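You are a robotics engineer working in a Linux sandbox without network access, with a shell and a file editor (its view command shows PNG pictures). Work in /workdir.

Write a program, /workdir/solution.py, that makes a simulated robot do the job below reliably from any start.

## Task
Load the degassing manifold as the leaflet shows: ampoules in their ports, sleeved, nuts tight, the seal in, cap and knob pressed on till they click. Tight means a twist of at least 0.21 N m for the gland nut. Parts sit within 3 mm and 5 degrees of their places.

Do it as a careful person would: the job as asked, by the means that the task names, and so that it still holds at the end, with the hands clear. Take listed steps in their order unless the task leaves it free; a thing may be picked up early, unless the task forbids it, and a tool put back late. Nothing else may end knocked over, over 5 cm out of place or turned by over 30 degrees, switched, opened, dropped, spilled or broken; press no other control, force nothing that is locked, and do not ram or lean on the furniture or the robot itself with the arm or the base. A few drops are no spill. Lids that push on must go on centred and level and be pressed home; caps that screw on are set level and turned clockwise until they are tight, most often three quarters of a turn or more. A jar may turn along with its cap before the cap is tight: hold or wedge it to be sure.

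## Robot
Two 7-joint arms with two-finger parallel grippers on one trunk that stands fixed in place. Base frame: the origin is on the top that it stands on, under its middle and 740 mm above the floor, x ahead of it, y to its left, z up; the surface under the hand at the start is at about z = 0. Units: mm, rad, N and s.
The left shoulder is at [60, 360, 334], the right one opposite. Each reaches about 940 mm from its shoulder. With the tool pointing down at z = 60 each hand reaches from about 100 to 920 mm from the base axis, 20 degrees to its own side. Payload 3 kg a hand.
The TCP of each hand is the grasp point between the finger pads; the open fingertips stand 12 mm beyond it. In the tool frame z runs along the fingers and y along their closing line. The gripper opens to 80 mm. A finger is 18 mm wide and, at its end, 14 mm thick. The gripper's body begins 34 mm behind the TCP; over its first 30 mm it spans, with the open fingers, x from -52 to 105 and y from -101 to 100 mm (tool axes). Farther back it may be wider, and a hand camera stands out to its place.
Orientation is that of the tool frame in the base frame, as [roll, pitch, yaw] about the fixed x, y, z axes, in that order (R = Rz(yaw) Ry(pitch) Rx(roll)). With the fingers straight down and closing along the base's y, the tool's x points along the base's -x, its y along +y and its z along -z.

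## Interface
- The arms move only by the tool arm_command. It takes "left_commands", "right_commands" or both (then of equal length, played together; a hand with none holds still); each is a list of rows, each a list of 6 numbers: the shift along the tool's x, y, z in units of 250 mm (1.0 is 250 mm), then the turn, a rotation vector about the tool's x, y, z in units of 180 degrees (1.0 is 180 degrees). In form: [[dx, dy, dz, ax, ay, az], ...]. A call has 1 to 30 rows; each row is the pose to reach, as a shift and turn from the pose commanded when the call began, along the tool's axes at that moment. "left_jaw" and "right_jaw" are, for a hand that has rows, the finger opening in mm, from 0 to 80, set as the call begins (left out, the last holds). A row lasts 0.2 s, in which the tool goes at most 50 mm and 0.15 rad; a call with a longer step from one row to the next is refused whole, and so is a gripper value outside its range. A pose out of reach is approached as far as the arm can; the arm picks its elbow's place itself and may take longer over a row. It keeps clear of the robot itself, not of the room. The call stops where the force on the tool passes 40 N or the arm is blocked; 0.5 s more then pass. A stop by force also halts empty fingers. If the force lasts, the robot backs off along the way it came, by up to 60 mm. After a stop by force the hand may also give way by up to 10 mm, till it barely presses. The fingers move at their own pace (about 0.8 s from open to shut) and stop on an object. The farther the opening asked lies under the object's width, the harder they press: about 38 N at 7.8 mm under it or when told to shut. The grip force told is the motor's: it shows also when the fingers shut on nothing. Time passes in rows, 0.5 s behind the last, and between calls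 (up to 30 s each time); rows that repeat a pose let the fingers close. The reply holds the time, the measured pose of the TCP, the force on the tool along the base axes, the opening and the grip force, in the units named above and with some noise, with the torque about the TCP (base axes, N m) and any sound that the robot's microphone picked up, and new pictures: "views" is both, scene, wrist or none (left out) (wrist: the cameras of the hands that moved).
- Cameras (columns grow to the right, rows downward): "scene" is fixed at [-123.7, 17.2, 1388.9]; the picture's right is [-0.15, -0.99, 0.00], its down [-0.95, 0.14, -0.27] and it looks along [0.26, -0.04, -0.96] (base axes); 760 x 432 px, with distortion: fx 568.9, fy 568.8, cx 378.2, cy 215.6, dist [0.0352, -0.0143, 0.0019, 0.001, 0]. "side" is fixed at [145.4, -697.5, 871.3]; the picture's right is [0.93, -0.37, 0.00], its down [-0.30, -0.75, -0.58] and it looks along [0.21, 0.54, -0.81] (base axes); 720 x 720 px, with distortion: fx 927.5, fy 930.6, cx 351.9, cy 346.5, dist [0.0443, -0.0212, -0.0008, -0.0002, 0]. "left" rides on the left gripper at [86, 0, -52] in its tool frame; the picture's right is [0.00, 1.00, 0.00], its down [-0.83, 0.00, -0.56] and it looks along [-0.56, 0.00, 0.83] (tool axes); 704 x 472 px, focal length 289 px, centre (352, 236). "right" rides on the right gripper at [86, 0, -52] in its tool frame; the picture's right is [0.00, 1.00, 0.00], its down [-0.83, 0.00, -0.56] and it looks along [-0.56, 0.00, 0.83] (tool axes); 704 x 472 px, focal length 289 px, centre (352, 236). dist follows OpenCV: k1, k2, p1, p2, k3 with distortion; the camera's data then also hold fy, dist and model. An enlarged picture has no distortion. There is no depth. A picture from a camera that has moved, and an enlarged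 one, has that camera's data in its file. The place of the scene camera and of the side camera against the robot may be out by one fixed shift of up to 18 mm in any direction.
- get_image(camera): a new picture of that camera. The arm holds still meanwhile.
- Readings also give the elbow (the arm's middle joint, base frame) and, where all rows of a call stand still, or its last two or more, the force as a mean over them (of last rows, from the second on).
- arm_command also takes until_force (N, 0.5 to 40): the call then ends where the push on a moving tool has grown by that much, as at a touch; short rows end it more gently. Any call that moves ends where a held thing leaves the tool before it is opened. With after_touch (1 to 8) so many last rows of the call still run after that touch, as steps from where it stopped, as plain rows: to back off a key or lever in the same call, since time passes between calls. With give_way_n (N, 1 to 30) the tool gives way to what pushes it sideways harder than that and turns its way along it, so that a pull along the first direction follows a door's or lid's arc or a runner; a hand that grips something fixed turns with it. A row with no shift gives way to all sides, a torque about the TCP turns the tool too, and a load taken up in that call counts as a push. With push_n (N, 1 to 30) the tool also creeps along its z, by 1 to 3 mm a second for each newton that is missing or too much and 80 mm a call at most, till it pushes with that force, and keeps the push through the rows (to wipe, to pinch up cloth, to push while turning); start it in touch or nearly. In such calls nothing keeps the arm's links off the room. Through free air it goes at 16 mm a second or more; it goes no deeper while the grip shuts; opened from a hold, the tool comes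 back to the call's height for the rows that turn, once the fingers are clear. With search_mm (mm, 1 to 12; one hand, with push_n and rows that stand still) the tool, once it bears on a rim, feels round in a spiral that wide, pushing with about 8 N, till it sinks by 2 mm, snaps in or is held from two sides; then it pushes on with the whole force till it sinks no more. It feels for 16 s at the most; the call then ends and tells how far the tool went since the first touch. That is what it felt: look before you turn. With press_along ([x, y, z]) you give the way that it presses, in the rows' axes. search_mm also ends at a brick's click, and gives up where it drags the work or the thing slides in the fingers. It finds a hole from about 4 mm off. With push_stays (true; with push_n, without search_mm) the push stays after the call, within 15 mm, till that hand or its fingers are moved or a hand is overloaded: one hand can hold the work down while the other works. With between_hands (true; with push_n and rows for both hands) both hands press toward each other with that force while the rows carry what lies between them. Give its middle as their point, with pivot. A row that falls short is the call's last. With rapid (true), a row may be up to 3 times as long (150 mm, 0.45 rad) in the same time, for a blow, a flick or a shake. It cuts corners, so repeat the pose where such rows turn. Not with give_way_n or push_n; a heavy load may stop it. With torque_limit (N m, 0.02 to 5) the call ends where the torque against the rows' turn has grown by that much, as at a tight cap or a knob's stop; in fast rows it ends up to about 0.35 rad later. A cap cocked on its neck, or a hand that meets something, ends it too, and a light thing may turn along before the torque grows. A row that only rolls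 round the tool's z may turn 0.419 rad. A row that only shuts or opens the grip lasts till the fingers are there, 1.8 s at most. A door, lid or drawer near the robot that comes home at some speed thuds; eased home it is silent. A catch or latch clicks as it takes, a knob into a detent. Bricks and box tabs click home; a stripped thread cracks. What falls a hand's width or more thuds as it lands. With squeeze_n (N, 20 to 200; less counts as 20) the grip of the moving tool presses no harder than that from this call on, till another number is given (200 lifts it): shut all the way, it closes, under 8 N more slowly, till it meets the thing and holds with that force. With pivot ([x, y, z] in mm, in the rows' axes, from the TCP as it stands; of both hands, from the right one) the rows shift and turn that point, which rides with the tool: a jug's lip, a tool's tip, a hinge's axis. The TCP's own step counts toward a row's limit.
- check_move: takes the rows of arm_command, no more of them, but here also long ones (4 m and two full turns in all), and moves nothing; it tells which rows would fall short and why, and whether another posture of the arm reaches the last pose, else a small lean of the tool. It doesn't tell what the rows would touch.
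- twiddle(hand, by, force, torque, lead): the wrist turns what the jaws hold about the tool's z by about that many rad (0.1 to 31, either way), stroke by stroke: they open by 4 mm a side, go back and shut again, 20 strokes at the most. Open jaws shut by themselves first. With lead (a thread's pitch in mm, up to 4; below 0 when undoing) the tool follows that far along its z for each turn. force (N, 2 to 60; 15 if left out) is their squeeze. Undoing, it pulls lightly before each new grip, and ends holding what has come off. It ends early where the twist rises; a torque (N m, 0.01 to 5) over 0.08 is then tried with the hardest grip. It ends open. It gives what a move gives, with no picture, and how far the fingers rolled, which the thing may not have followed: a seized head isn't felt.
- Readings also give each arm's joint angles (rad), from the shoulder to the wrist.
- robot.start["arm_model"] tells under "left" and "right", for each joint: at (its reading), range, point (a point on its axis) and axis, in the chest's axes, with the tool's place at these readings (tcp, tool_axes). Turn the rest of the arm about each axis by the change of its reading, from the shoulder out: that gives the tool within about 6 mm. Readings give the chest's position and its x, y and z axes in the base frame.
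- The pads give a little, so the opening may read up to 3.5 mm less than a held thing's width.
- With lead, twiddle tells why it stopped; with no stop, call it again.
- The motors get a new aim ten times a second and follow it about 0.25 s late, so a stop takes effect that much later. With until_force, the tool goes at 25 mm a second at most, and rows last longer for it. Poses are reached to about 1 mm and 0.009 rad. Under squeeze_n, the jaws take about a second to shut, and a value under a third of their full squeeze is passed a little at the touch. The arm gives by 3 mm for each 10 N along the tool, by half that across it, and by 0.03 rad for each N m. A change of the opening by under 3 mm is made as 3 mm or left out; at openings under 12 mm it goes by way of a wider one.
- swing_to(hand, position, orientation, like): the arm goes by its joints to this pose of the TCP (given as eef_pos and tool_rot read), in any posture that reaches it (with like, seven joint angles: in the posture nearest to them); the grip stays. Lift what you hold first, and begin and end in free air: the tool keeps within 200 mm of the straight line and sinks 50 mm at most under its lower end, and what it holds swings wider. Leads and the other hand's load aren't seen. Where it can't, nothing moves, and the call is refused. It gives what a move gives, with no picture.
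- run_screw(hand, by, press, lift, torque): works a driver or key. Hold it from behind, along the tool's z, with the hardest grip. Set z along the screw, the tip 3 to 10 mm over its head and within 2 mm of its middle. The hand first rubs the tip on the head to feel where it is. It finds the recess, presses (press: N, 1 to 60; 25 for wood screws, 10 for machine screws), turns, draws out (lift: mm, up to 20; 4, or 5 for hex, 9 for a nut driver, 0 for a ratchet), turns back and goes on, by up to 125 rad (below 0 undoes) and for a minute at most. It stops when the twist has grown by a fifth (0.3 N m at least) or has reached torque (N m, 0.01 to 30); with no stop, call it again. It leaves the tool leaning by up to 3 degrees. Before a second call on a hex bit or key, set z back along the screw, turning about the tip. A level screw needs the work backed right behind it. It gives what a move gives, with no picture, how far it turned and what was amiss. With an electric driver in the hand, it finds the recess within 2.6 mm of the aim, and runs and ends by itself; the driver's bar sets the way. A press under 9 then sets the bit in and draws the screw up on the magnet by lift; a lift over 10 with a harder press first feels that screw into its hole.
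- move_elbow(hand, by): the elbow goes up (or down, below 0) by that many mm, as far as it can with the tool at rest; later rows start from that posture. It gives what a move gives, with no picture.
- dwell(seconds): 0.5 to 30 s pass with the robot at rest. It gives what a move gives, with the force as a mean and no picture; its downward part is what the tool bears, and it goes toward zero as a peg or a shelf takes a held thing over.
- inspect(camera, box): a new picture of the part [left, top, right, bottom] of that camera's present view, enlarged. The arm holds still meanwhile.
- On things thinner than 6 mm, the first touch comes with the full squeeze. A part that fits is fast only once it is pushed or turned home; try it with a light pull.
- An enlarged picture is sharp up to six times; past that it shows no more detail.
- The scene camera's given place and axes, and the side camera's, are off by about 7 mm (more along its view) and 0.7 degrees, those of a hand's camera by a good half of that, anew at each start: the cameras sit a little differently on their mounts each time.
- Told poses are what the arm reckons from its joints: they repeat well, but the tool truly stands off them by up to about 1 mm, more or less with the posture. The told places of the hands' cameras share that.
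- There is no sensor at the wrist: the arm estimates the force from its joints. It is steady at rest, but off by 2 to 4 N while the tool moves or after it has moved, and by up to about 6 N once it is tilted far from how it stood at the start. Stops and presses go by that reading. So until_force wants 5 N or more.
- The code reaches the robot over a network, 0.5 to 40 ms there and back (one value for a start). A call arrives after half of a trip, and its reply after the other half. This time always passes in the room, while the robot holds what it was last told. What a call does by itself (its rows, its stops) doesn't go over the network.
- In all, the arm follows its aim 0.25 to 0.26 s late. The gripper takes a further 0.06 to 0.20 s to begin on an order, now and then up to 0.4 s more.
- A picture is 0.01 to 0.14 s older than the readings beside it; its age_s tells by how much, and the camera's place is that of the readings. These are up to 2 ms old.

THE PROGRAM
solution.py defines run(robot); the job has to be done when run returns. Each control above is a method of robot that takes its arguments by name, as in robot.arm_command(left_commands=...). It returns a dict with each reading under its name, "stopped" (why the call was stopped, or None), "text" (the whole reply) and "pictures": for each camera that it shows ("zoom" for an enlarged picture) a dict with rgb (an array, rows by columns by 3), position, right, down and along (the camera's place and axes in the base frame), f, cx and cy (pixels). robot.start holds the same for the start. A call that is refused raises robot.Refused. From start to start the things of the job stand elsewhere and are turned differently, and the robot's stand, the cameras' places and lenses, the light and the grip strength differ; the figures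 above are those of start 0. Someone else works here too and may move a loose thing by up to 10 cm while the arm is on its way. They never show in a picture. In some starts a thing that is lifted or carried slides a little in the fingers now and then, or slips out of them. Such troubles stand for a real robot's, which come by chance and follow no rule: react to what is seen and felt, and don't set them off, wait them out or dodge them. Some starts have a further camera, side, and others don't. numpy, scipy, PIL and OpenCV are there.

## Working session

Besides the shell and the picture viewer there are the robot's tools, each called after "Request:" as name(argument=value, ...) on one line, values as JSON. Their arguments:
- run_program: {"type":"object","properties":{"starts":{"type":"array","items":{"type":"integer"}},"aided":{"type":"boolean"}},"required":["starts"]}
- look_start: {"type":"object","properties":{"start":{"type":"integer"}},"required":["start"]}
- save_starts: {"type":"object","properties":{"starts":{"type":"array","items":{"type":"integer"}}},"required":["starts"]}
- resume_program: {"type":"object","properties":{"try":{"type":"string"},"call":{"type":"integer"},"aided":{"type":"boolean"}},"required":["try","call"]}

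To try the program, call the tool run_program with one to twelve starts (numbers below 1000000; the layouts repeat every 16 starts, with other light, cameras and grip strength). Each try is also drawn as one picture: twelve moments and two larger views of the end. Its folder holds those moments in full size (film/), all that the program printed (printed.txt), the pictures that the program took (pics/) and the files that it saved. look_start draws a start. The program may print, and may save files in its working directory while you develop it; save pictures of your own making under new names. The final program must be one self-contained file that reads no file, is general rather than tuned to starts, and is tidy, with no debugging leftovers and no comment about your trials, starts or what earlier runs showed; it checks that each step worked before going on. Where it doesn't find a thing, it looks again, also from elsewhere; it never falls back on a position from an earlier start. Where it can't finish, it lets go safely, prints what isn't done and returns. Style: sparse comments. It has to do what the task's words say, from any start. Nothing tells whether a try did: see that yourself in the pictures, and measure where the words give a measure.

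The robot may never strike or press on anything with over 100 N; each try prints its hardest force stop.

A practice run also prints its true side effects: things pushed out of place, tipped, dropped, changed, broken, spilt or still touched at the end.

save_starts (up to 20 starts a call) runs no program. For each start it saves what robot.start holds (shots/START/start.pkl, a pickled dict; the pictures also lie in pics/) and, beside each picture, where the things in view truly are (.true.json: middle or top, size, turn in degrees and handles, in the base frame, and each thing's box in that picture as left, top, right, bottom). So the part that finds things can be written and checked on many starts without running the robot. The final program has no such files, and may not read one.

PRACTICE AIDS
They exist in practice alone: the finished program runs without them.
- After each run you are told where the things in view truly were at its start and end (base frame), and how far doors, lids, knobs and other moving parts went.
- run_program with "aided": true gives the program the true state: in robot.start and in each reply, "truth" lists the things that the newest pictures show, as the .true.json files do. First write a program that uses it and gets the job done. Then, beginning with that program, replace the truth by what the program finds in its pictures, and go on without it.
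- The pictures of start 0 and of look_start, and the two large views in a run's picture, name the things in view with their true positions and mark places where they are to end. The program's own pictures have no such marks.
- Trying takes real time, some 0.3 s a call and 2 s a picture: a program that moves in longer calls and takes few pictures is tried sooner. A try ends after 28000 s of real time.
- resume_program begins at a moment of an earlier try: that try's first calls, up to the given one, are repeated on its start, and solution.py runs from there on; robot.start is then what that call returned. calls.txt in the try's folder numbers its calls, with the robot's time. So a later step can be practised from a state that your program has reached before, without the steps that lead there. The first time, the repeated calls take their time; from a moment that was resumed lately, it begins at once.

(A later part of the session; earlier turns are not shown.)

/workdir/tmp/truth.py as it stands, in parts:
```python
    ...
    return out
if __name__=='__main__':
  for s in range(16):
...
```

Request:
look_start(start=6)

```text
time: 0.0
left_eef_pos: [554.1, 82.6, 353.7]
left_tool_rot: [3.141, 0.0, -3.141]
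left_ft_force: [0.0, 0.0, 0.0]
left_moment: [0.0, 0.0, 0.0]
left_gripper_width: 79.9
left_finger_force: 0.0
left_joint angles: [0.387, 0.042, 0.126, 1.962, -0.005, 1.14, 0.515]
left_elbow: [144.0, 315.0, 645.9]
right_eef_pos: [558.2, -332.7, 253.8]
right_tool_rot: [-3.141, 0.0, 3.141]
right_ft_force: [0.0, 0.0, 0.0]
right_moment: [0.0, 0.0, 0.0]
right_gripper_width: 79.9
right_finger_force: 0.0
right_joint angles: [0.023, -0.044, 0.031, 2.339, 0.002, 0.846, 0.054]
right_elbow: [128.9, -355.8, 653.1]
chest position: [0.3, -0.1, 334.1]
chest axes: [[1.0, 0.0, 0.0], [0.0, 1.0, 0.0], [0.0, 0.0, 1.0]]
pictures: runs/002_start6/pics/000_scene.png, runs/002_start6/pics/000_right.png, runs/002_start6/pics/000_left.png, runs/002_start6/pics/000_side.png
```

View /workdir/runs/002_start6/pics/000_side.png

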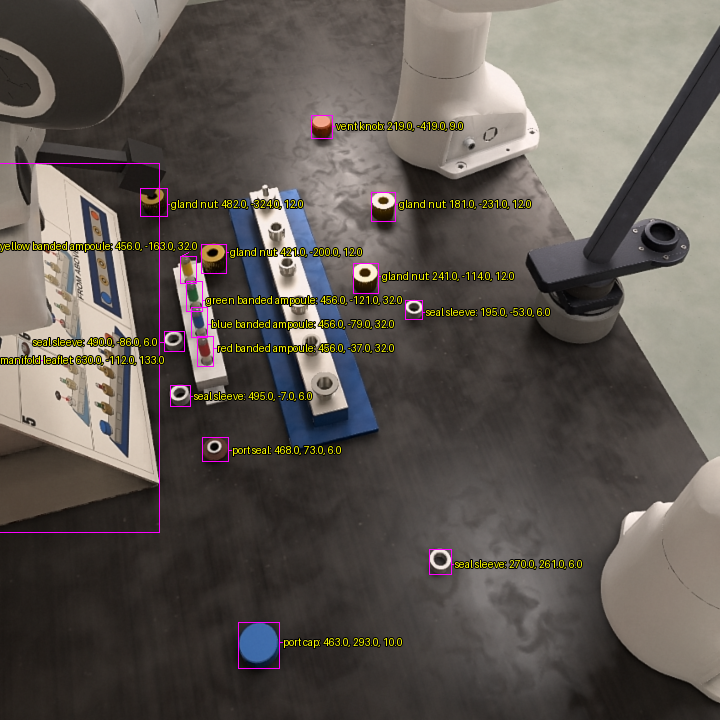

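```bash
cd /workdir; cat > solution.py <<'E'
import numpy as np, cv2
def save(n, r, cam='zoom'):
    cv2.imwrite(n, r['pictures'][cam]['rgb'][:, :, ::-1])
def run(robot):
    up = [[0,0,-0.1*(i+1),0,0,0] for i in range(3)]
    r = robot.arm_command(left_commands=up, right_commands=up)
    rows = lambda s: [[0, s*0.1*(i+1), 0, 0,0,0] for i in range(8)]
    r = robot.arm_command(left_commands=rows(1), right_commands=rows(-0.3), views='both')
    print(r['text'])
    for i, b in enumerate([[320,0,590,220],[320,10,460,110],[440,30,590,130],[320,90,460,180],[420,110,570,210],[270,200,520,330],[270,205,390,290],[390,240,510,325],[345,175,475,245]]):
        r = robot.inspect(camera='scene', box=b)
        print(r['text'], {k:(v if k!='rgb' else v.shape) for k,v in r['pictures']['zoom'].items()})
E
```

```text
(no output)
```

Request:
run_program(starts=[4])

```text
start 4: the program ran to its end; ended at 4 s after 11 calls; force stops 0; side effects: none; picture: runs/003_start4/film.png
truly, at the start (base frame, mm): green banded ampoule middle [456.0, -21.0, 32.0], turned -90.0 degrees; seal sleeve middle [205.0, -4.0, 6.0], turned -144.0 degrees; red banded ampoule middle [456.0, 63.0, 32.0], turned -90.0 degrees; seal sleeve middle [449.0, 374.0, 6.0], turned -94.0 degrees; yellow banded ampoule middle [456.0, -63.0, 32.0], turned -90.0 degrees; seal sleeve middle [370.0, 381.0, 6.0], turned -37.0 degrees; blue banded ampoule middle [456.0, 21.0, 32.0], turned -90.0 degrees; seal sleeve middle [256.0, 311.0, 6.0], turned 21.0 degrees; port seal middle [289.0, 387.0, 6.0], turned 9.0 degrees; gland nut middle [421.0, -278.0, 12.0], turned 176.0 degrees; gland nut middle [496.0, -90.0, 12.0], turned 94.0 degrees; gland nut middle [284.0, -298.0, 12.0], turned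 -179.0 degrees; gland nut middle [303.0, -429.0, 12.0], turned -165.0 degrees; port cap middle [150.0, 85.0, 10.0], turned 163.0 degrees; vent knob middle [213.0, -303.0, 9.0], turned 145.0 degrees; manifold leaflet middle [630.0, 0.0, 133.0], turned -90.0 degrees
truly, at the end (base frame, mm): green banded ampoule middle [456.0, -21.0, 32.0], turned -90.0 degrees; seal sleeve middle [205.0, -4.0, 6.0], turned -144.0 degrees; red banded ampoule middle [456.0, 63.0, 32.0], turned -90.0 degrees; seal sleeve middle [449.0, 374.0, 6.0], turned -94.0 degrees; yellow banded ampoule middle [456.0, -63.0, 32.0], turned -90.0 degrees; seal sleeve middle [370.0, 381.0, 6.0], turned -37.0 degrees; blue banded ampoule middle [456.0, 21.0, 32.0], turned -90.0 degrees; seal sleeve middle [256.0, 311.0, 6.0], turned 21.0 degrees; port seal middle [289.0, 387.0, 6.0], turned 9.0 degrees; gland nut middle [421.0, -278.0, 12.0], turned 176.0 degrees; gland nut middle [496.0, -90.0, 12.0], turned 94.0 degrees; gland nut middle [284.0, -298.0, 12.0], turned -179.0 degrees; gland nut middle [303.0, -429.0, 12.0], turned -165.0 degrees; port cap middle [150.0, 85.0, 10.0], turned 163.0 degrees; vent knob middle [213.0, -303.0, 9.0], turned 145.0 degrees; ring binder middle [591.0, 600.0, 159.0], turned -90.0 degrees
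.3938,  0.122 , -0.9111]), 'f': 1125.8, 'cx': 229.1, 'cy': 425.6, 'age_s': 0.024, 'rgb': (434, 760, 3)}
4.36 times; it has an f, cx and cy of its own {'position': array([-28. , -88.1, 999.3]), 'right': array([ 0.2959, -0.9552,  0.    ]), 'down': array([-0.8703, -0.2696, -0.4123]), 'along': array([ 0.3938,  0.122 , -0.9111]), 'f': 2480.6, 'cx': 328.8, 'cy': 894.3, 'age_s': 0.02, 'rgb': (434, 760, 3)}
4.35 times; it has an f, cx and cy of its own {'position': array([-28. , -88.1, 999.3]), 'right': array([ 0.2959, -0.9552,  0.    ]), 'down': array([-0.8703, -0.2696, -0.4123]), 'along': array([ 0.3938,  0.122 , -0.9111]), 'f': 2472.8, 'cx': -211.7, 'cy': 805.2, 'age_s': 0.04, 'rgb': (434, 760, 3)}
4.83 times; it has an f, cx and cy of its own {'position': array([-28. , -88.1, 999.3]), 'right': array([ 0.2959, -0.9552,  0.    ]), 'down': array([-0.8703, -0.2696, -0.4123]), 'along': array([ 0.3938,  0.122 , -0.9111]), 'f': 2747.0, 'cx': 323.1, 'cy': 606.2, 'age_s': 0.037, 'rgb': (434, 760, 3)}
4.34 times; it has an f, cx and cy of its own {'position': array([-28. , -88.1, 999.3]), 'right': array([ 0.2959, -0.9552,  0.    ]), 'down': array([-0.8703, -0.2696, -0.4123]), 'along': array([ 0.3938,  0.122 , -0.9111]), 'f': 2470.8, 'cx': -125.2, 'cy': 458.6, 'age_s': 0.023, 'rgb': (434, 760, 3)}
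3.05 times; it has an f, cx and cy of its own {'position': array([-28. , -88.1, 999.3]), 'right': array([ 0.2959, -0.9552,  0.    ]), 'down': array([-0.8703, -0.2696, -0.4123]), 'along': array([ 0.3938,  0.122 , -0.9111]), 'f': 1732.6, 'cx': 329.3, 'cy': 67.0, 'age_s': 0.02, 'rgb': (434, 760, 3)}
5.11 times; it has an f, cx and cy of its own {'position': array([-28. , -88.1, 999.3]), 'right': array([ 0.2959, -0.9552,  0.    ]), 'down': array([-0.8703, -0.2696, -0.4123]), 'along': array([ 0.3938,  0.122 , -0.9111]), 'f': 2908.4, 'cx': 626.2, 'cy': 54.1, 'age_s': 0.04, 'rgb': (434, 760, 3)}
5.12 times; it has an f, cx and cy of its own {'position': array([-28. , -88.1, 999.3]), 'right': array([ 0.2959, -0.9552,  0.    ]), 'down': array([-0.8703, -0.2696, -0.4123]), 'along': array([ 0.3938,  0.122 , -0.9111]), 'f': 2911.1, 'cx': 13.7, 'cy': -124.5, 'age_s': 0.036, 'rgb': (434, 760, 3)}
5.85 times; it has an f, cx and cy of its own {'position': array([-28. , -88.1, 999.3]), 'right': array([ 0.2959, -0.9552,  0.    ]), 'down': array([-0.8703, -0.2696, -0.4123]), 'along': array([ 0.3938,  0.122 , -0.9111]), 'f': 3329.9, 'cx': 194.1, 'cy': 249.9, 'age_s': 0.023, 'rgb': (434, 760, 3)}
```

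```bash
cd /workdir; ls -R runs/003_start4; cat runs/003_start4/calls.txt; head -30 runs/003_start4/printed.txt; python3 -c "
import cv2,glob,numpy as np
f=sorted(glob.glob('runs/003_start4/pics/*zoom*.png')); print(f)
ims=[cv2.imread(x) for x in f]
cv2.imwrite('tmp/a.png',np.vstack([np.hstack(ims[1:3]),np.hstack(ims[3:5])]))
cv2.imwrite('tmp/b.png',np.vstack([np.hstack(ims[5:7]),np.hstack(ims[7:9])]))
"
```

```text
runs/003_start4:
calls.txt
film
film.png
pics
printed.txt
solution.py

runs/003_start4/film:
00_0s.png
01_0s.png
02_0s.png
03_3s.png
04_3s.png
05_3s.png
06_3s.png
07_3s.png
08_3s.png
09_4s.png
10_4s.png
11_4s.png

runs/003_start4/pics:
000_left.json
000_left.png
000_right.json
000_right.png
000_scene.json
000_scene.png
000_side.json
000_side.png
002_left.json
002_left.png
002_right.json
002_right.png
002_scene.json
002_scene.png
003_zoom.json
003_zoom.png
004_zoom.json
004_zoom.png
005_zoom.json
005_zoom.png
006_zoom.json
006_zoom.png
007_zoom.json
007_zoom.png
008_zoom.json
008_zoom.png
009_zoom.json
009_zoom.png
010_zoom.json
010_zoom.png
011_zoom.json
011_zoom.png
1 1.2 s arm_command
2 3.3 s arm_command
3 3.3 s inspect
4 3.4 s inspect
5 3.4 s inspect
6 3.4 s inspect
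7 3.4 s inspect
8 3.5 s inspect
9 3.5 s inspect
10 3.5 s inspect
11 3.5 s inspect
time: 3.3
left_eef_pos: [544.6, 329.4, 349.9]
left_tool_rot: [-3.14, 0.0, 3.141]
left_ft_force: [0.7, -1.8, -1.5]
left_moment: [0.08, 0.07, 0.01]
left_gripper_width: 80.0
left_finger_force: 0.1
left_joint angles: [0.155, -0.199, -0.089, 2.246, -0.017, 1.093, 0.075]
left_elbow: [79.0, 364.0, 659.7]
right_eef_pos: [538.2, -396.7, 413.9]
right_tool_rot: [-3.142, 0.0, 3.142]
right_ft_force: [0.7, -0.1, 1.9]
right_moment: [-0.08, 0.16, -0.04]
right_gripper_width: 80.0
right_finger_force: 0.1
right_joint angles: [-0.021, -0.251, -0.051, 2.136, -0.012, 1.258, -0.066]
right_elbow: [61.0, -364.0, 661.2]
left joints allow a turn about the tool's z of: [3.84, -1.92]
right joints allow a turn about the tool's z of: [2.094, -3.665]
chest position: [0.0, -0.1, 334.0]
chest axes: [[1.0, 0.0, 0.0], [0.0, 1.0, 0.0], [0.0, 0.0, 1.0]]
1.98 times; it has an f, cx and cy of its own {'position': array([-28. , -88.1, 999.3]), 'right': array([ 0.2959, -0.9552,  0.    ]), 'down': array([-0.8703, -0.2696, -0.4123]), 'along': array([ 0.3938,  0.122 , -0.9111]), 'f': 1125.8, 'cx': 229.1, 'cy': 425.6, 'age_s': 0.024, 'rgb': (434, 760, 3)}
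4.36 times; it has an f, cx and cy of its own {'position': array([-28. , -88.1, 999.3]), 'right': array([ 0.2959, -0.9552,  0.    ]), 'down': array([-0.8703, -0.2696, -0.4123]), 'along': array([ 0.3938,  0.122 , -0.9111]), 'f': 2480.6, 'cx': 328.8, 'cy': 894.3, 'age_s': 0.02, 'rgb': (434, 760, 3)}
4.35 times; it has an f, cx and cy of its own {'position': array([-28. , -88.1, 999.3]), 'right': array([ 0.2959, -0.9552,  0.    ]), 'down': array([-0.8703, -0.2696, -0.4123]), 'along': array([ 0.3938,  0.122 , -0.9111]), 'f': 2472.8, 'cx': -211.7, 'cy': 805.2, 'age_s': 0.04, 'rgb': (434, 760, 3)}
4.83 times; it has an f, cx and cy of its own {'position': array([-28. , -88.1, 999.3]), 'right': array([ 0.2959, -0.9552,  0.    ]), 'down': array([-0.8703, -0.2696, -0.4123]), 'along': array([ 0.3938,  0.122 , -0.9111]), 'f': 2747.0, 'cx': 323.1, 'cy': 606.2, 'age_s': 0.037, 'rgb': (434, 760, 3)}
4.34 times; it has an f, cx and cy of its own {'position': array([-28. , -88.1, 999.3]), 'right': array([ 0.2959, -0.9552,  0.    ]), 'down': array([-0.8703, -0.2696, -0.4123]), 'along': array([ 0.3938,  0.122 , -0.9111]), 'f': 2470.8, 'cx': -125.2, 'cy': 458.6, 'age_s': 0.023, 'rgb': (434, 760, 3)}
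3.05 times; it has an f, cx and cy of its own {'position': array([-28. , -88.1, 999.3]), 'right': array([ 0.2959, -0.9552,  0.    ]), 'down': array([-0.8703, -0.2696, -0.4123]), 'along': array([ 0.3938,  0.122 , -0.9111]), 'f': 1732.6, 'cx': 329.3, 'cy': 67.0, 'age_s': 0.02, 'rgb': (434, 760, 3)}
5.11 times; it has an f, cx and cy of its own {'position': array([-28. , -88.1, 999.3]), 'right': array([ 0.2959, -0.9552,  0.    ]), 'down': array([-0.8703, -0.2696, -0.4123]), 'along': array([ 0.3938,  0.122 , -0.9111]), 'f': 2908.4, 'cx': 626.2, 'cy': 54.1, 'age_s': 0.04, 'rgb': (434, 760, 3)}
5.12 times; it has an f, cx and cy of its own {'position': array([-28. , -88.1, 999.3]), 'right': array([ 0.2959, -0.9552,  0.    ]), 'down': array([-0.8703, -0.2696, -0.4123]), 'along': array([ 0.3938,  0.122 , -0.9111]), 'f': 2911.1, 'cx': 13.7, 'cy': -124.5, 'age_s': 0.036, 'rgb': (434, 760, 3)}
5.85 times; it has an f, cx and cy of its own {'position': array([-28. , -88.1, 999.3]), 'right': array([ 0.2959, -0.9552,  0.    ]), 'down': array([-0.8703, -0.2696, -0.4123]), 'along': array([ 0.3938,  0.122 , -0.9111]), 'f': 3329.9, 'cx': 194.1, 'cy': 249.9, 'age_s': 0.023, 'rgb': (434, 760, 3)}
['runs/003_start4/pics/003_zoom.png', 'runs/003_start4/pics/004_zoom.png', 'runs/003_start4/pics/005_zoom.png', 'runs/003_start4/pics/006_zoom.png', 'runs/003_start4/pics/007_zoom.png', 'runs/003_start4/pics/008_zoom.png', 'runs/003_start4/pics/009_zoom.png', 'runs/003_start4/pics/010_zoom.png', 'runs/003_start4/pics/011_zoom.png']
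```

View /workdir/tmp/a.png

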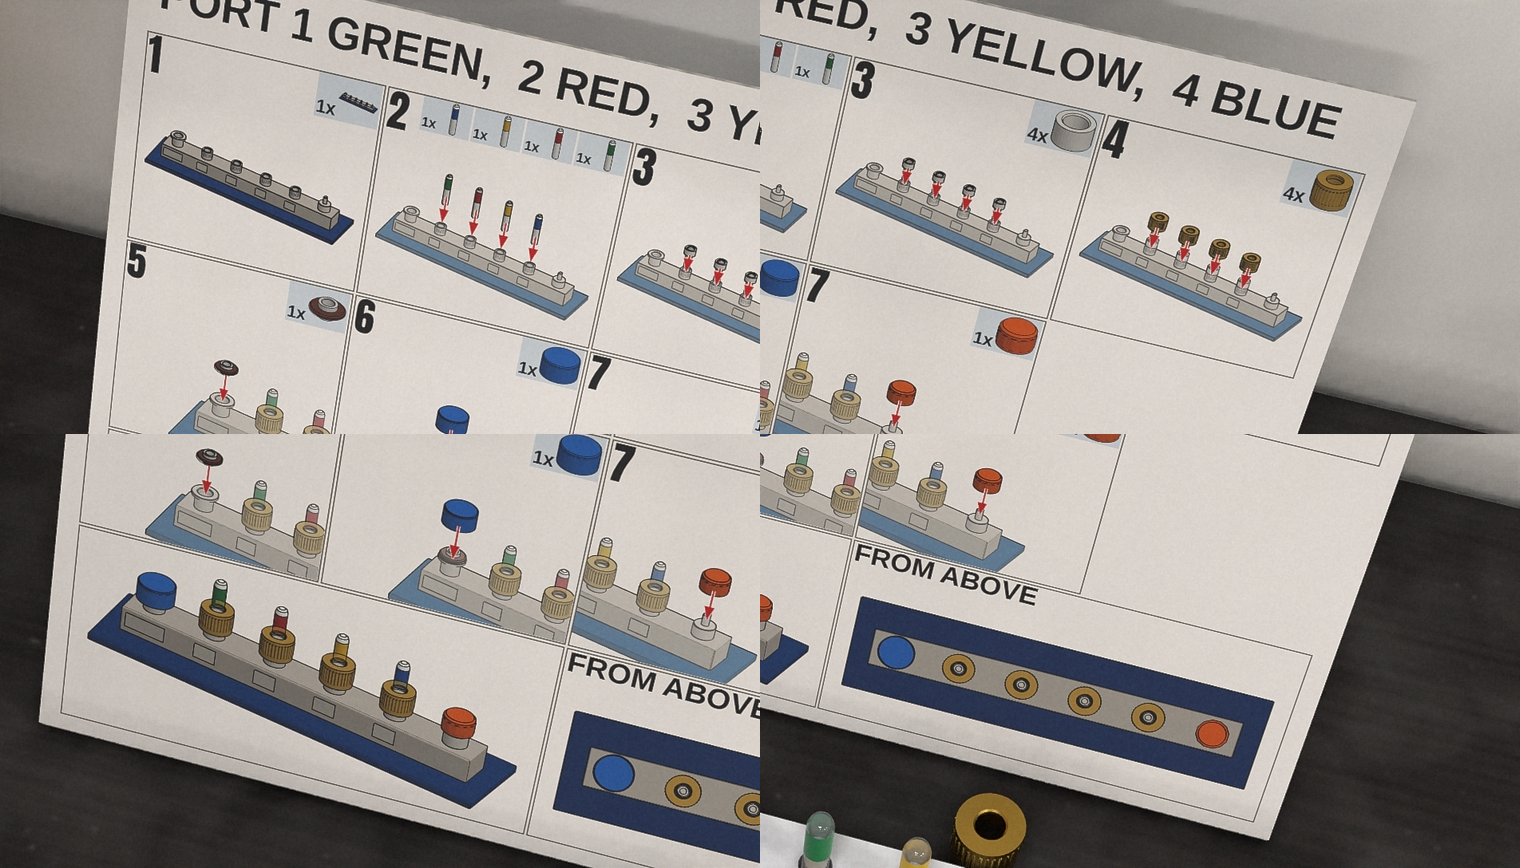

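View /workdir/tmp/b.png

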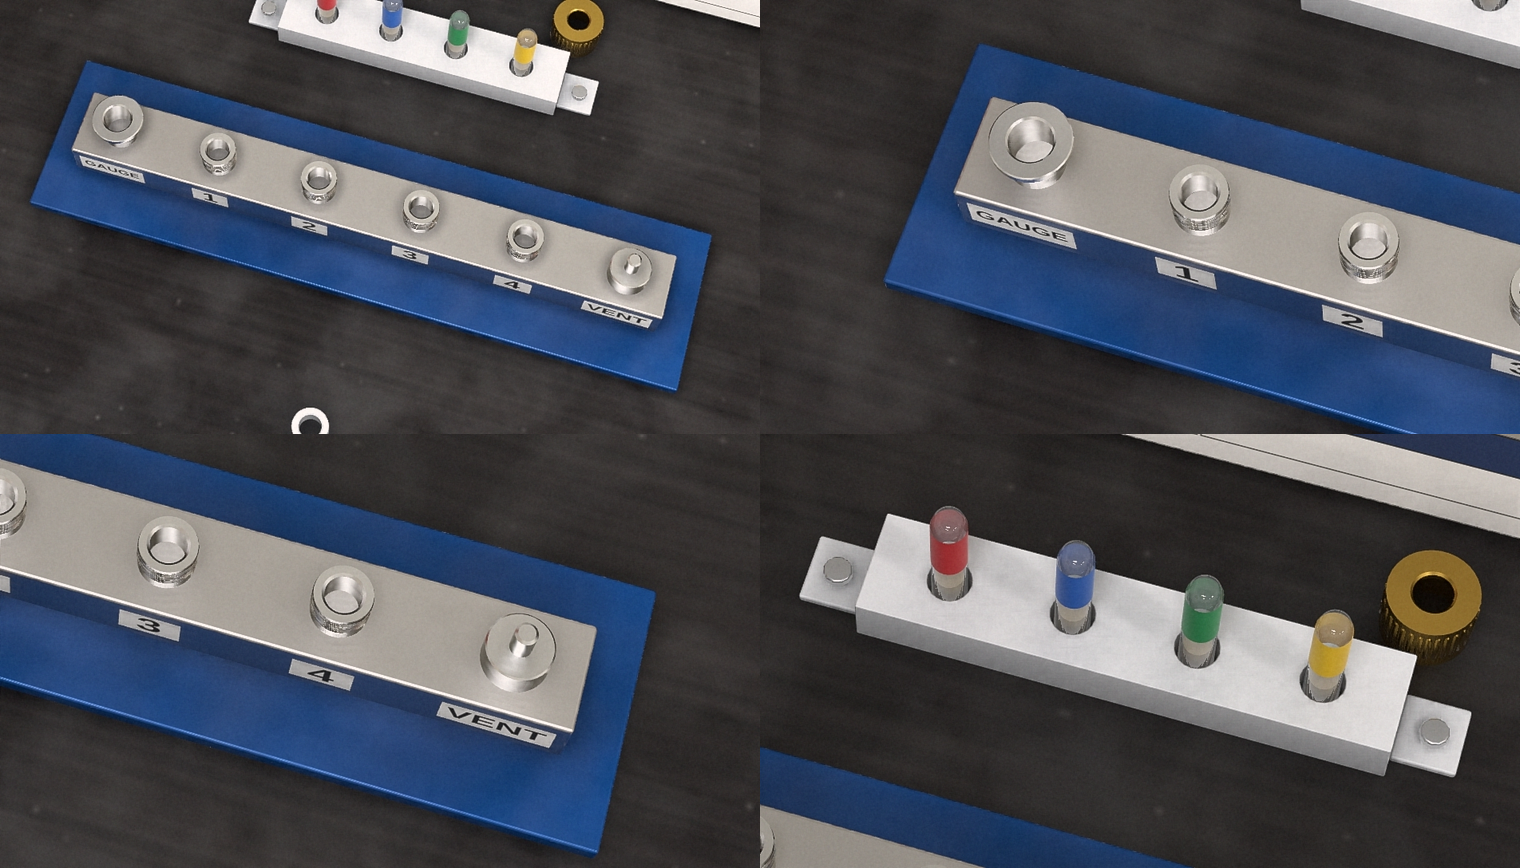

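```bash
cd /workdir; mkdir -p dev; cat > dev/base0.py <<'E'
import numpy as np, cv2, pickle
from scipy.spatial.transform import Rotation as Rot

def down(yaw=0.0, lean=0.0):
    return Rot.from_euler('z', yaw).as_matrix() @ np.diag([-1.0, 1, -1]) @ Rot.from_euler('y', lean).as_matrix()

class H:
    def __init__(s, robot):
        s.robot = robot; s.r = robot.start
    def pose(s, h):
        return np.array(s.r[h+'_eef_pos'], float), Rot.from_euler('xyz', s.r[h+'_tool_rot']).as_matrix()
    def call(s, name, **k):
        s.r = getattr(s.robot, name)(**k)
        return s.r
    def move(s, h, p, R=None, step=35, hold=0, jaw=None, **k):
        p0, R0 = s.pose(h)
        if R is None: R = R0
        d = R0.T @ (np.array(p, float) - p0); w = Rot.from_matrix(R0.T @ R).as_rotvec()
        n = int(max(1, np.ceil(np.linalg.norm(d)/step), np.ceil(np.linalg.norm(w)/0.14)))
        rows = [list(np.r_[d/250, w/np.pi]*(i+1)/n) for i in range(n)]
        rows += [rows[-1]]*hold
        a = {h+'_commands': rows}
        if jaw is not None: a[h+'_jaw'] = jaw
        return s.call('arm_command', **a, **k)
    def show(s, h, tag=''):
        r = s.r
        print(tag, 't', r['time'], r[h+'_eef_pos'], r[h+'_tool_rot'], 'F', r[h+'_ft_force'], 'M', r[h+'_moment'], 'w', r[h+'_gripper_width'], r[h+'_finger_force'], r['stopped'], [l for l in r['text'].split('\n') if not l.startswith(('left','right','chest','time'))])
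E
cat dev/base0.py > solution.py; cat >> solution.py <<'E'
def run(robot):
    b = H(robot)
    for h in ('left','right'):
        p,R = b.pose(h)
        b.move(h, [p[0],p[1],360], down())
    b.move('right',[400,-400,360],down())
    b.move('left',[400,100,360],down())
    h='left'
    for p,yaw in [([420,0,220],0),([400,100,150],0),([400,-100,150],0),([345,31,110],0),([345,31,110],1.57),([345,31,110],-1.57),([330,0,200],-1.57),([330,0,200],1.0)]:
        b.move(h,p,down(yaw),views='wrist'); b.show(h,str(p))
        b.call('dwell',seconds=0.5); b.show(h,'  dwell')
        b.move(h,p,down(yaw),views='wrist'); b.show(h,'  again')
        if p[2]<120:
            for box in ([235,100,470,260],[235,200,470,360]):
                robot.inspect(camera=h,box=box)
    print(b.r.keys())
E
```

```text
(no output)
```

Request:
run_program(starts=[4])

```text
start 4: the program ran to its end; ended at 39 s after 34 calls; force stops 0; side effects: none; picture: runs/004_start4/film.png
truly, at the start (base frame, mm): green banded ampoule middle [456.0, -21.0, 32.0], turned -90.0 degrees; seal sleeve middle [205.0, -4.0, 6.0], turned -144.0 degrees; red banded ampoule middle [456.0, 63.0, 32.0], turned -90.0 degrees; seal sleeve middle [449.0, 374.0, 6.0], turned -94.0 degrees; yellow banded ampoule middle [456.0, -63.0, 32.0], turned -90.0 degrees; seal sleeve middle [370.0, 381.0, 6.0], turned -37.0 degrees; blue banded ampoule middle [456.0, 21.0, 32.0], turned -90.0 degrees; seal sleeve middle [256.0, 311.0, 6.0], turned 21.0 degrees; port seal middle [289.0, 387.0, 6.0], turned 9.0 degrees; gland nut middle [421.0, -278.0, 12.0], turned 176.0 degrees; gland nut middle [496.0, -90.0, 12.0], turned 94.0 degrees; gland nut middle [284.0, -298.0, 12.0], turned -179.0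 degrees; gland nut middle [303.0, -429.0, 12.0], turned -165.0 degrees; port cap middle [150.0, 85.0, 10.0], turned 163.0 degrees; vent knob middle [213.0, -303.0, 9.0], turned 145.0 degrees; manifold leaflet middle [630.0, 0.0, 133.0], turned -90.0 degrees
truly, at the end (base frame, mm): green banded ampoule middle [456.0, -21.0, 32.0], turned -90.0 degrees; seal sleeve middle [205.0, -4.0, 6.0], turned -144.0 degrees; red banded ampoule middle [456.0, 63.0, 32.0], turned -90.0 degrees; seal sleeve middle [449.0, 374.0, 6.0], turned -94.0 degrees; yellow banded ampoule middle [456.0, -63.0, 32.0], turned -90.0 degrees; seal sleeve middle [370.0, 381.0, 6.0], turned -37.0 degrees; blue banded ampoule middle [456.0, 21.0, 32.0], turned -90.0 degrees; seal sleeve middle [256.0, 311.0, 6.0], turned 21.0 degrees; port seal middle [289.0, 387.0, 6.0], turned 9.0 degrees; gland nut middle [421.0, -278.0, 12.0], turned 176.0 degrees; gland nut middle [496.0, -90.0, 12.0], turned 94.0 degrees; gland nut middle [284.0, -298.0, 12.0], turned -179.0 degrees; gland nut middle [303.0, -429.0, 12.0], turned -165.0 degrees; port cap middle [150.0, 85.0, 10.0], turned 163.0 degrees; vent knob middle [213.0, -303.0, 9.0], turned 145.0 degrees; degassing manifold block middle [336.0, 0.0, 33.0], turned -90.0 degrees
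e []
  dwell t 14.0 [400.3, -99.8, 148.8] [3.138, -0.002, -3.138] F [0.8, 0.0, -0.7] M [-0.01, 0.03, -0.02] w 80.0 0.0 None []
  again t 14.7 [400.6, -100.8, 150.1] [3.138, -0.002, -3.138] F [2.2, -0.3, -0.4] M [0.04, 0.22, -0.04] w 80.0 0.1 None []
[345, 31, 110] t 16.2 [345.2, 32.2, 109.9] [-3.136, 0.003, 3.138] F [0.3, -0.7, -0.6] M [0.02, -0.02, 0.13] w 80.0 0.1 None []
  dwell t 17.2 [345.5, 31.7, 109.9] [-3.14, 0.002, 3.138] F [0.2, -0.4, -0.6] M [0.02, -0.03, 0.12] w 80.0 0.0 None []
  again t 17.9 [344.8, 30.8, 110.0] [-3.14, 0.002, 3.138] F [0.7, -2.1, -0.5] M [0.23, 0.03, 0.11] w 80.0 0.1 None []
[345, 31, 110] t 21.2 [345.4, 31.3, 109.7] [3.136, -0.005, -1.569] F [-0.4, -2.2, 0.0] M [0.06, 0.03, -0.07] w 80.0 0.0 None []
  dwell t 22.2 [345.0, 31.1, 109.7] [3.136, -0.004, -1.572] F [0.3, -2.5, -1.2] M [0.1, 0.12, -0.03] w 80.0 0.0 None []
  again t 22.9 [345.0, 31.3, 109.8] [-3.138, -0.002, -1.573] F [-0.6, 0.7, -0.6] M [-0.19, -0.01, -0.05] w 80.0 0.2 None []
[345, 31, 110] t 28.1 [344.9, 30.5, 110.4] [3.14, -0.007, 1.572] F [1.1, 0.3, -1.0] M [0.03, 0.18, -0.07] w 80.0 0.0 None []
  dwell t 29.1 [344.9, 30.6, 110.3] [3.14, -0.007, 1.578] F [1.1, 0.2, -1.1] M [0.04, 0.18, -0.08] w 80.0 0.0 None []
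  again t 29.8 [345.1, 30.7, 110.4] [-3.138, 0.005, 1.569] F [0.5, -0.5, -0.2] M [0.06, 0.15, -0.08] w 80.0 0.1 None []
[330, 0, 200] t 31.0 [330.2, 0.3, 200.3] [3.138, -0.005, 1.571] F [-0.3, -0.7, 0.4] M [-0.09, 0.0, 0.02] w 80.0 0.0 None []
  dwell t 32.0 [330.3, 0.3, 199.8] [3.138, -0.005, 1.571] F [-0.1, -0.5, -0.1] M [-0.15, 0.01, 0.01] w 80.0 0.2 None []
  again t 32.7 [329.3, 0.1, 199.7] [-3.14, 0.003, 1.569] F [0.9, -0.9, 1.1] M [-0.02, 0.06, 0.05] w 80.0 0.1 None []
[330, 0, 200] t 37.1 [330.2, -0.2, 200.0] [-3.142, 0.002, -2.138] F [2.0, -1.1, -0.7] M [-0.07, 0.37, 0.15] w 80.0 0.0 None []
  dwell t 38.1 [330.3, -0.2, 200.1] [3.142, 0.0, -2.142] F [2.0, -1.2, -0.7] M [-0.06, 0.38, 0.15] w 80.0 0.0 None []
  again t 38.8 [330.3, -0.2, 200.1] [3.142, 0.0, -2.142] F [2.0, -1.1, -0.6] M [-0.07, 0.37, 0.16] w 80.0 0.1 None []
dict_keys(['stopped', 'text', 'time', 'left_eef_pos', 'left_tool_rot', 'left_ft_force', 'left_moment', 'left_gripper_width', 'left_finger_force', 'left_joint angles', 'left_elbow', 'right_eef_pos', 'right_tool_rot', 'right_ft_force', 'right_moment', 'right_gripper_width', 'right_finger_force', 'right_joint angles', 'right_elbow', "left joints allow a turn about the tool's z of", 'chest position', 'chest axes', 'pictures'])
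```

```bash
cd /workdir; head -16 runs/004_start4/printed.txt; ls runs/004_start4/pics/*.png | xargs -n1 basename | tr '\n' ' '; cat > dev/mont.py <<'E'
import sys,cv2,numpy as np
def mont(files,out,cols=2,scale=1.0,label=True):
    ims=[cv2.imread(f) if isinstance(f,str) else f for f in files]
    if scale!=1: ims=[cv2.resize(i,None,fx=scale,fy=scale,interpolation=cv2.INTER_AREA) for i in ims]
    h=max(i.shape[0] for i in ims); w=max(i.shape[1] for i in ims)
    rows=(len(ims)+cols-1)//cols
    o=np.zeros((rows*h,cols*w,3),np.uint8)
    for k,i in enumerate(ims):
        y,x=k//cols*h,k%cols*w
        o[y:y+i.shape[0],x:x+i.shape[1]]=i
        if label and isinstance(files[k],str): cv2.putText(o,files[k].split('/')[-1][:-4],(x+4,y+16),0,0.5,(0,255,255),1)
    cv2.imwrite(out,o)
if __name__=='__main__':
    mont(sys.argv[4:],sys.argv[1],int(sys.argv[2]),float(sys.argv[3]))
E
P=runs/004_start4/pics; python3 dev/mont.py tmp/a.png 2 1 $P/007_left.png $P/010_left.png $P/016_left.png $P/021_left.png;  python3 dev/mont.py tmp/b.png 2 1 $P/017_zoom.png $P/018_zoom.png $P/022_zoom.png $P/023_zoom.png
```

```text
[420, 0, 220] t 6.4 [420.3, 0.0, 220.5] [3.14, -0.002, 3.141] F [1.3, -0.6, 0.1] M [-0.12, 0.4, 0.32] w 80.0 0.0 None []
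  dwell t 7.4 [420.2, 0.2, 220.2] [-3.141, 0.0, 3.141] F [1.7, -0.1, -0.3] M [-0.14, 0.42, 0.33] w 80.0 0.0 None []
  again t 8.2 [420.2, 0.1, 220.2] [-3.141, 0.0, 3.141] F [1.7, -0.1, -0.3] M [-0.14, 0.41, 0.32] w 80.0 0.0 None []
[400, 100, 150] t 9.5 [399.2, 99.9, 150.6] [-3.138, 0.0, -3.141] F [1.0, -1.4, -2.9] M [0.05, 0.05, 0.1] w 80.0 0.0 None []
  dwell t 10.5 [399.3, 99.8, 150.2] [-3.141, 0.0, 3.142] F [0.9, -1.1, -1.4] M [0.0, 0.05, 0.09] w 80.0 0.0 None []
  again t 11.2 [400.1, 100.1, 150.1] [-3.141, 0.0, 3.142] F [-0.1, -1.0, -0.8] M [-0.02, -0.02, 0.08] w 80.0 0.0 None []
[400, -100, 150] t 12.9 [400.0, -100.6, 148.6] [3.134, -0.002, -3.138] F [0.1, -0.5, -1.3] M [0.03, -0.04, -0.06] w 80.0 0.1 None []
  dwell t 14.0 [400.3, -99.8, 148.8] [3.138, -0.002, -3.138] F [0.8, 0.0, -0.7] M [-0.01, 0.03, -0.02] w 80.0 0.0 None []
  again t 14.7 [400.6, -100.8, 150.1] [3.138, -0.002, -3.138] F [2.2, -0.3, -0.4] M [0.04, 0.22, -0.04] w 80.0 0.1 None []
[345, 31, 110] t 16.2 [345.2, 32.2, 109.9] [-3.136, 0.003, 3.138] F [0.3, -0.7, -0.6] M [0.02, -0.02, 0.13] w 80.0 0.1 None []
  dwell t 17.2 [345.5, 31.7, 109.9] [-3.14, 0.002, 3.138] F [0.2, -0.4, -0.6] M [0.02, -0.03, 0.12] w 80.0 0.0 None []
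  again t 17.9 [344.8, 30.8, 110.0] [-3.14, 0.002, 3.138] F [0.7, -2.1, -0.5] M [0.23, 0.03, 0.11] w 80.0 0.1 None []
[345, 31, 110] t 21.2 [345.4, 31.3, 109.7] [3.136, -0.005, -1.569] F [-0.4, -2.2, 0.0] M [0.06, 0.03, -0.07] w 80.0 0.0 None []
  dwell t 22.2 [345.0, 31.1, 109.7] [3.136, -0.004, -1.572] F [0.3, -2.5, -1.2] M [0.1, 0.12, -0.03] w 80.0 0.0 None []
  again t 22.9 [345.0, 31.3, 109.8] [-3.138, -0.002, -1.573] F [-0.6, 0.7, -0.6] M [-0.19, -0.01, -0.05] w 80.0 0.2 None []
[345, 31, 110] t 28.1 [344.9, 30.5, 110.4] [3.14, -0.007, 1.572] F [1.1, 0.3, -1.0] M [0.03, 0.18, -0.07] w 80.0 0.0 None []
000_left.png 000_right.png 000_scene.png 000_side.png 005_left.png 008_left.png 009_left.png 011_left.png 012_left.png 015_left.png 016_left.png 018_left.png 020_zoom.png 021_zoom.png 022_left.png 024_left.png 025_zoom.png 026_zoom.png 027_left.png 030_left.png 031_zoom.png 032_zoom.png 033_left.png 035_left.png 036_left.png 039_left.png [ WARN:0@0.007] global loadsave.cpp:275 findDecoder imread_('runs/004_start4/pics/007_left.png'): can't open/read file: check file path/integrity
[ WARN:0@0.007] global loadsave.cpp:275 findDecoder imread_('runs/004_start4/pics/010_left.png'): can't open/read file: check file path/integrity
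[ WARN:0@0.015] global loadsave.cpp:275 findDecoder imread_('runs/004_start4/pics/021_left.png'): can't open/read file: check file path/integrity
Traceback (most recent call last):
  File "/workdir/dev/mont.py", line 14, in <module>
    mont(sys.argv[4:],sys.argv[1],int(sys.argv[2]),float(sys.argv[3]))
    ~~~~^^^^^^^^^^^^^^^^^^^^^^^^^^^^^^^^^^^^^^^^^^^^^^^^^^^^^^^^^^^^^^
  File "/workdir/dev/mont.py", line 5, in mont
    h=max(i.shape[0] for i in ims); w=max(i.shape[1] for i in ims)
  File "/workdir/dev/mont.py", line 5, in <genexpr>
    h=max(i.shape[0] for i in ims); w=max(i.shape[1] for i in ims)
          ^^^^^^^
AttributeError: 'NoneType' object has no attribute 'shape'
[ WARN:0@0.005] global loadsave.cpp:275 findDecoder imread_('runs/004_start4/pics/017_zoom.png'): can't open/read file: check file path/integrity
[ WARN:0@0.005] global loadsave.cpp:275 findDecoder imread_('runs/004_start4/pics/018_zoom.png'): can't open/read file: check file path/integrity
[ WARN:0@0.005] global loadsave.cpp:275 findDecoder imread_('runs/004_start4/pics/022_zoom.png'): can't open/read file: check file path/integrity
[ WARN:0@0.005] global loadsave.cpp:275 findDecoder imread_('runs/004_start4/pics/023_zoom.png'): can't open/read file: check file path/integrity
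Traceback (most recent call last):
  File "/workdir/dev/mont.py", line 14, in <module>
    mont(sys.argv[4:],sys.argv[1],int(sys.argv[2]),float(sys.argv[3]))
    ~~~~^^^^^^^^^^^^^^^^^^^^^^^^^^^^^^^^^^^^^^^^^^^^^^^^^^^^^^^^^^^^^^
  File "/workdir/dev/mont.py", line 5, in mont
    h=max(i.shape[0] for i in ims); w=max(i.shape[1] for i in ims)
  File "/workdir/dev/mont.py", line 5, in <genexpr>
    h=max(i.shape[0] for i in ims); w=max(i.shape[1] for i in ims)
          ^^^^^^^
AttributeError: 'NoneType' object has no attribute 'shape'
```

View /workdir/tmp/a.png

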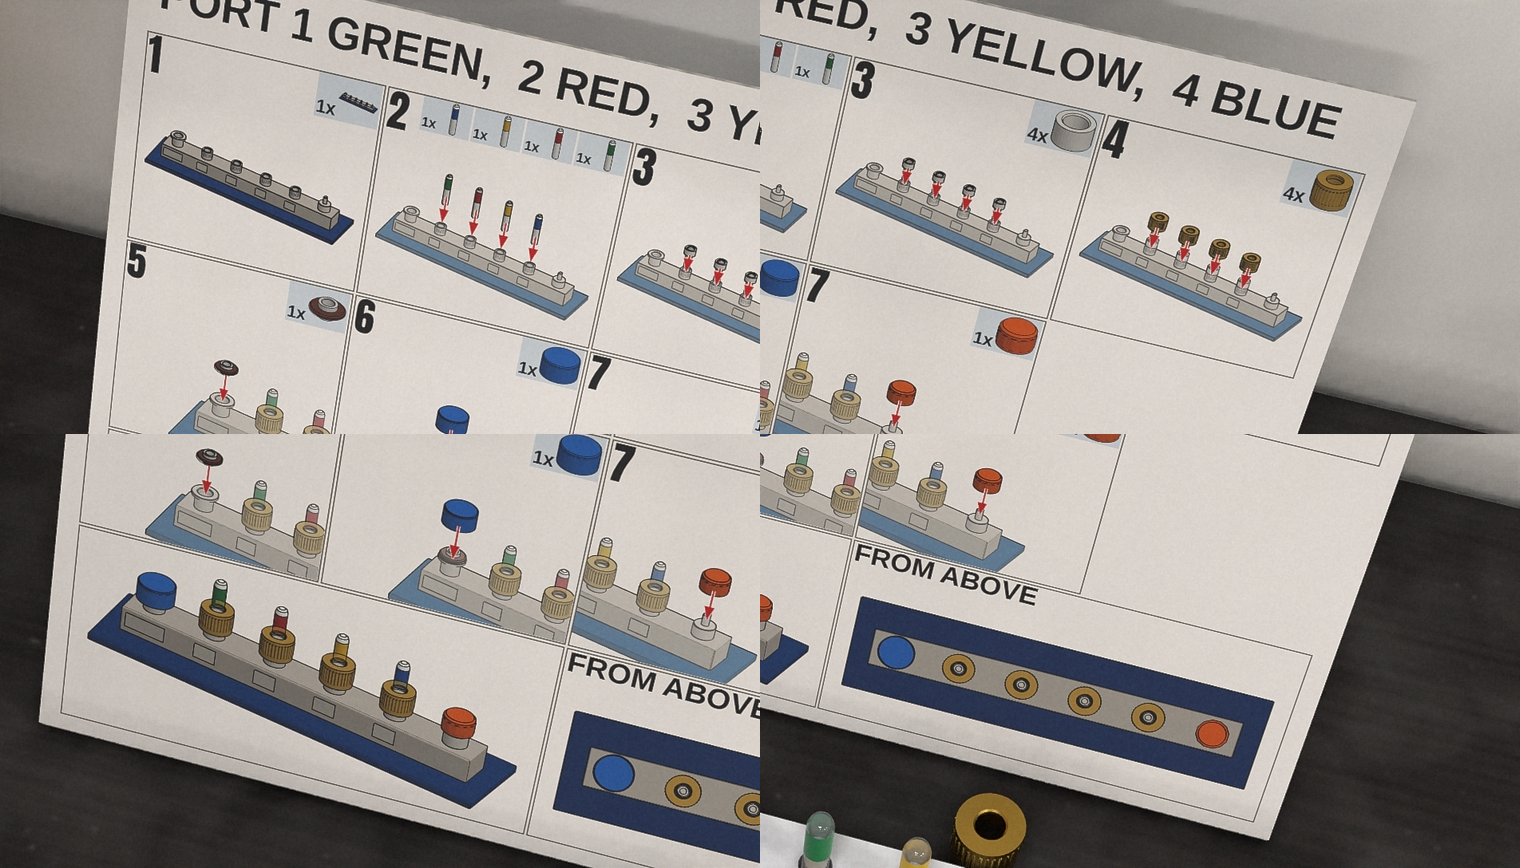

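```bash
cd /workdir; P=runs/004_start4/pics; python3 dev/mont.py tmp/a.png 2 1 $P/008_left.png $P/011_left.png $P/018_left.png $P/024_left.png &&  python3 dev/mont.py tmp/b.png 2 1 $P/020_zoom.png $P/021_zoom.png $P/025_zoom.png $P/026_zoom.png; cat $P/020_zoom.json $P/018_left.json
```

```text
{"position": [257.7, 30.8, 161.5], "right": [0.0035, 1.0, -0.0026], "down": [0.8253, -0.0015, 0.5646], "along": [0.5646, -0.0041, -0.8253], "f": 853.3, "cx": 350.5, "cy": 401.2, "age_s": 0.02}{"position": [257.8, 30.8, 161.5], "right": [0.0036, 1.0, -0.0025], "down": [0.8254, -0.0016, 0.5646], "along": [0.5645, -0.0041, -0.8254], "f": 289.3, "cx": 352.0, "cy": 236.0, "age_s": 0.033}
```

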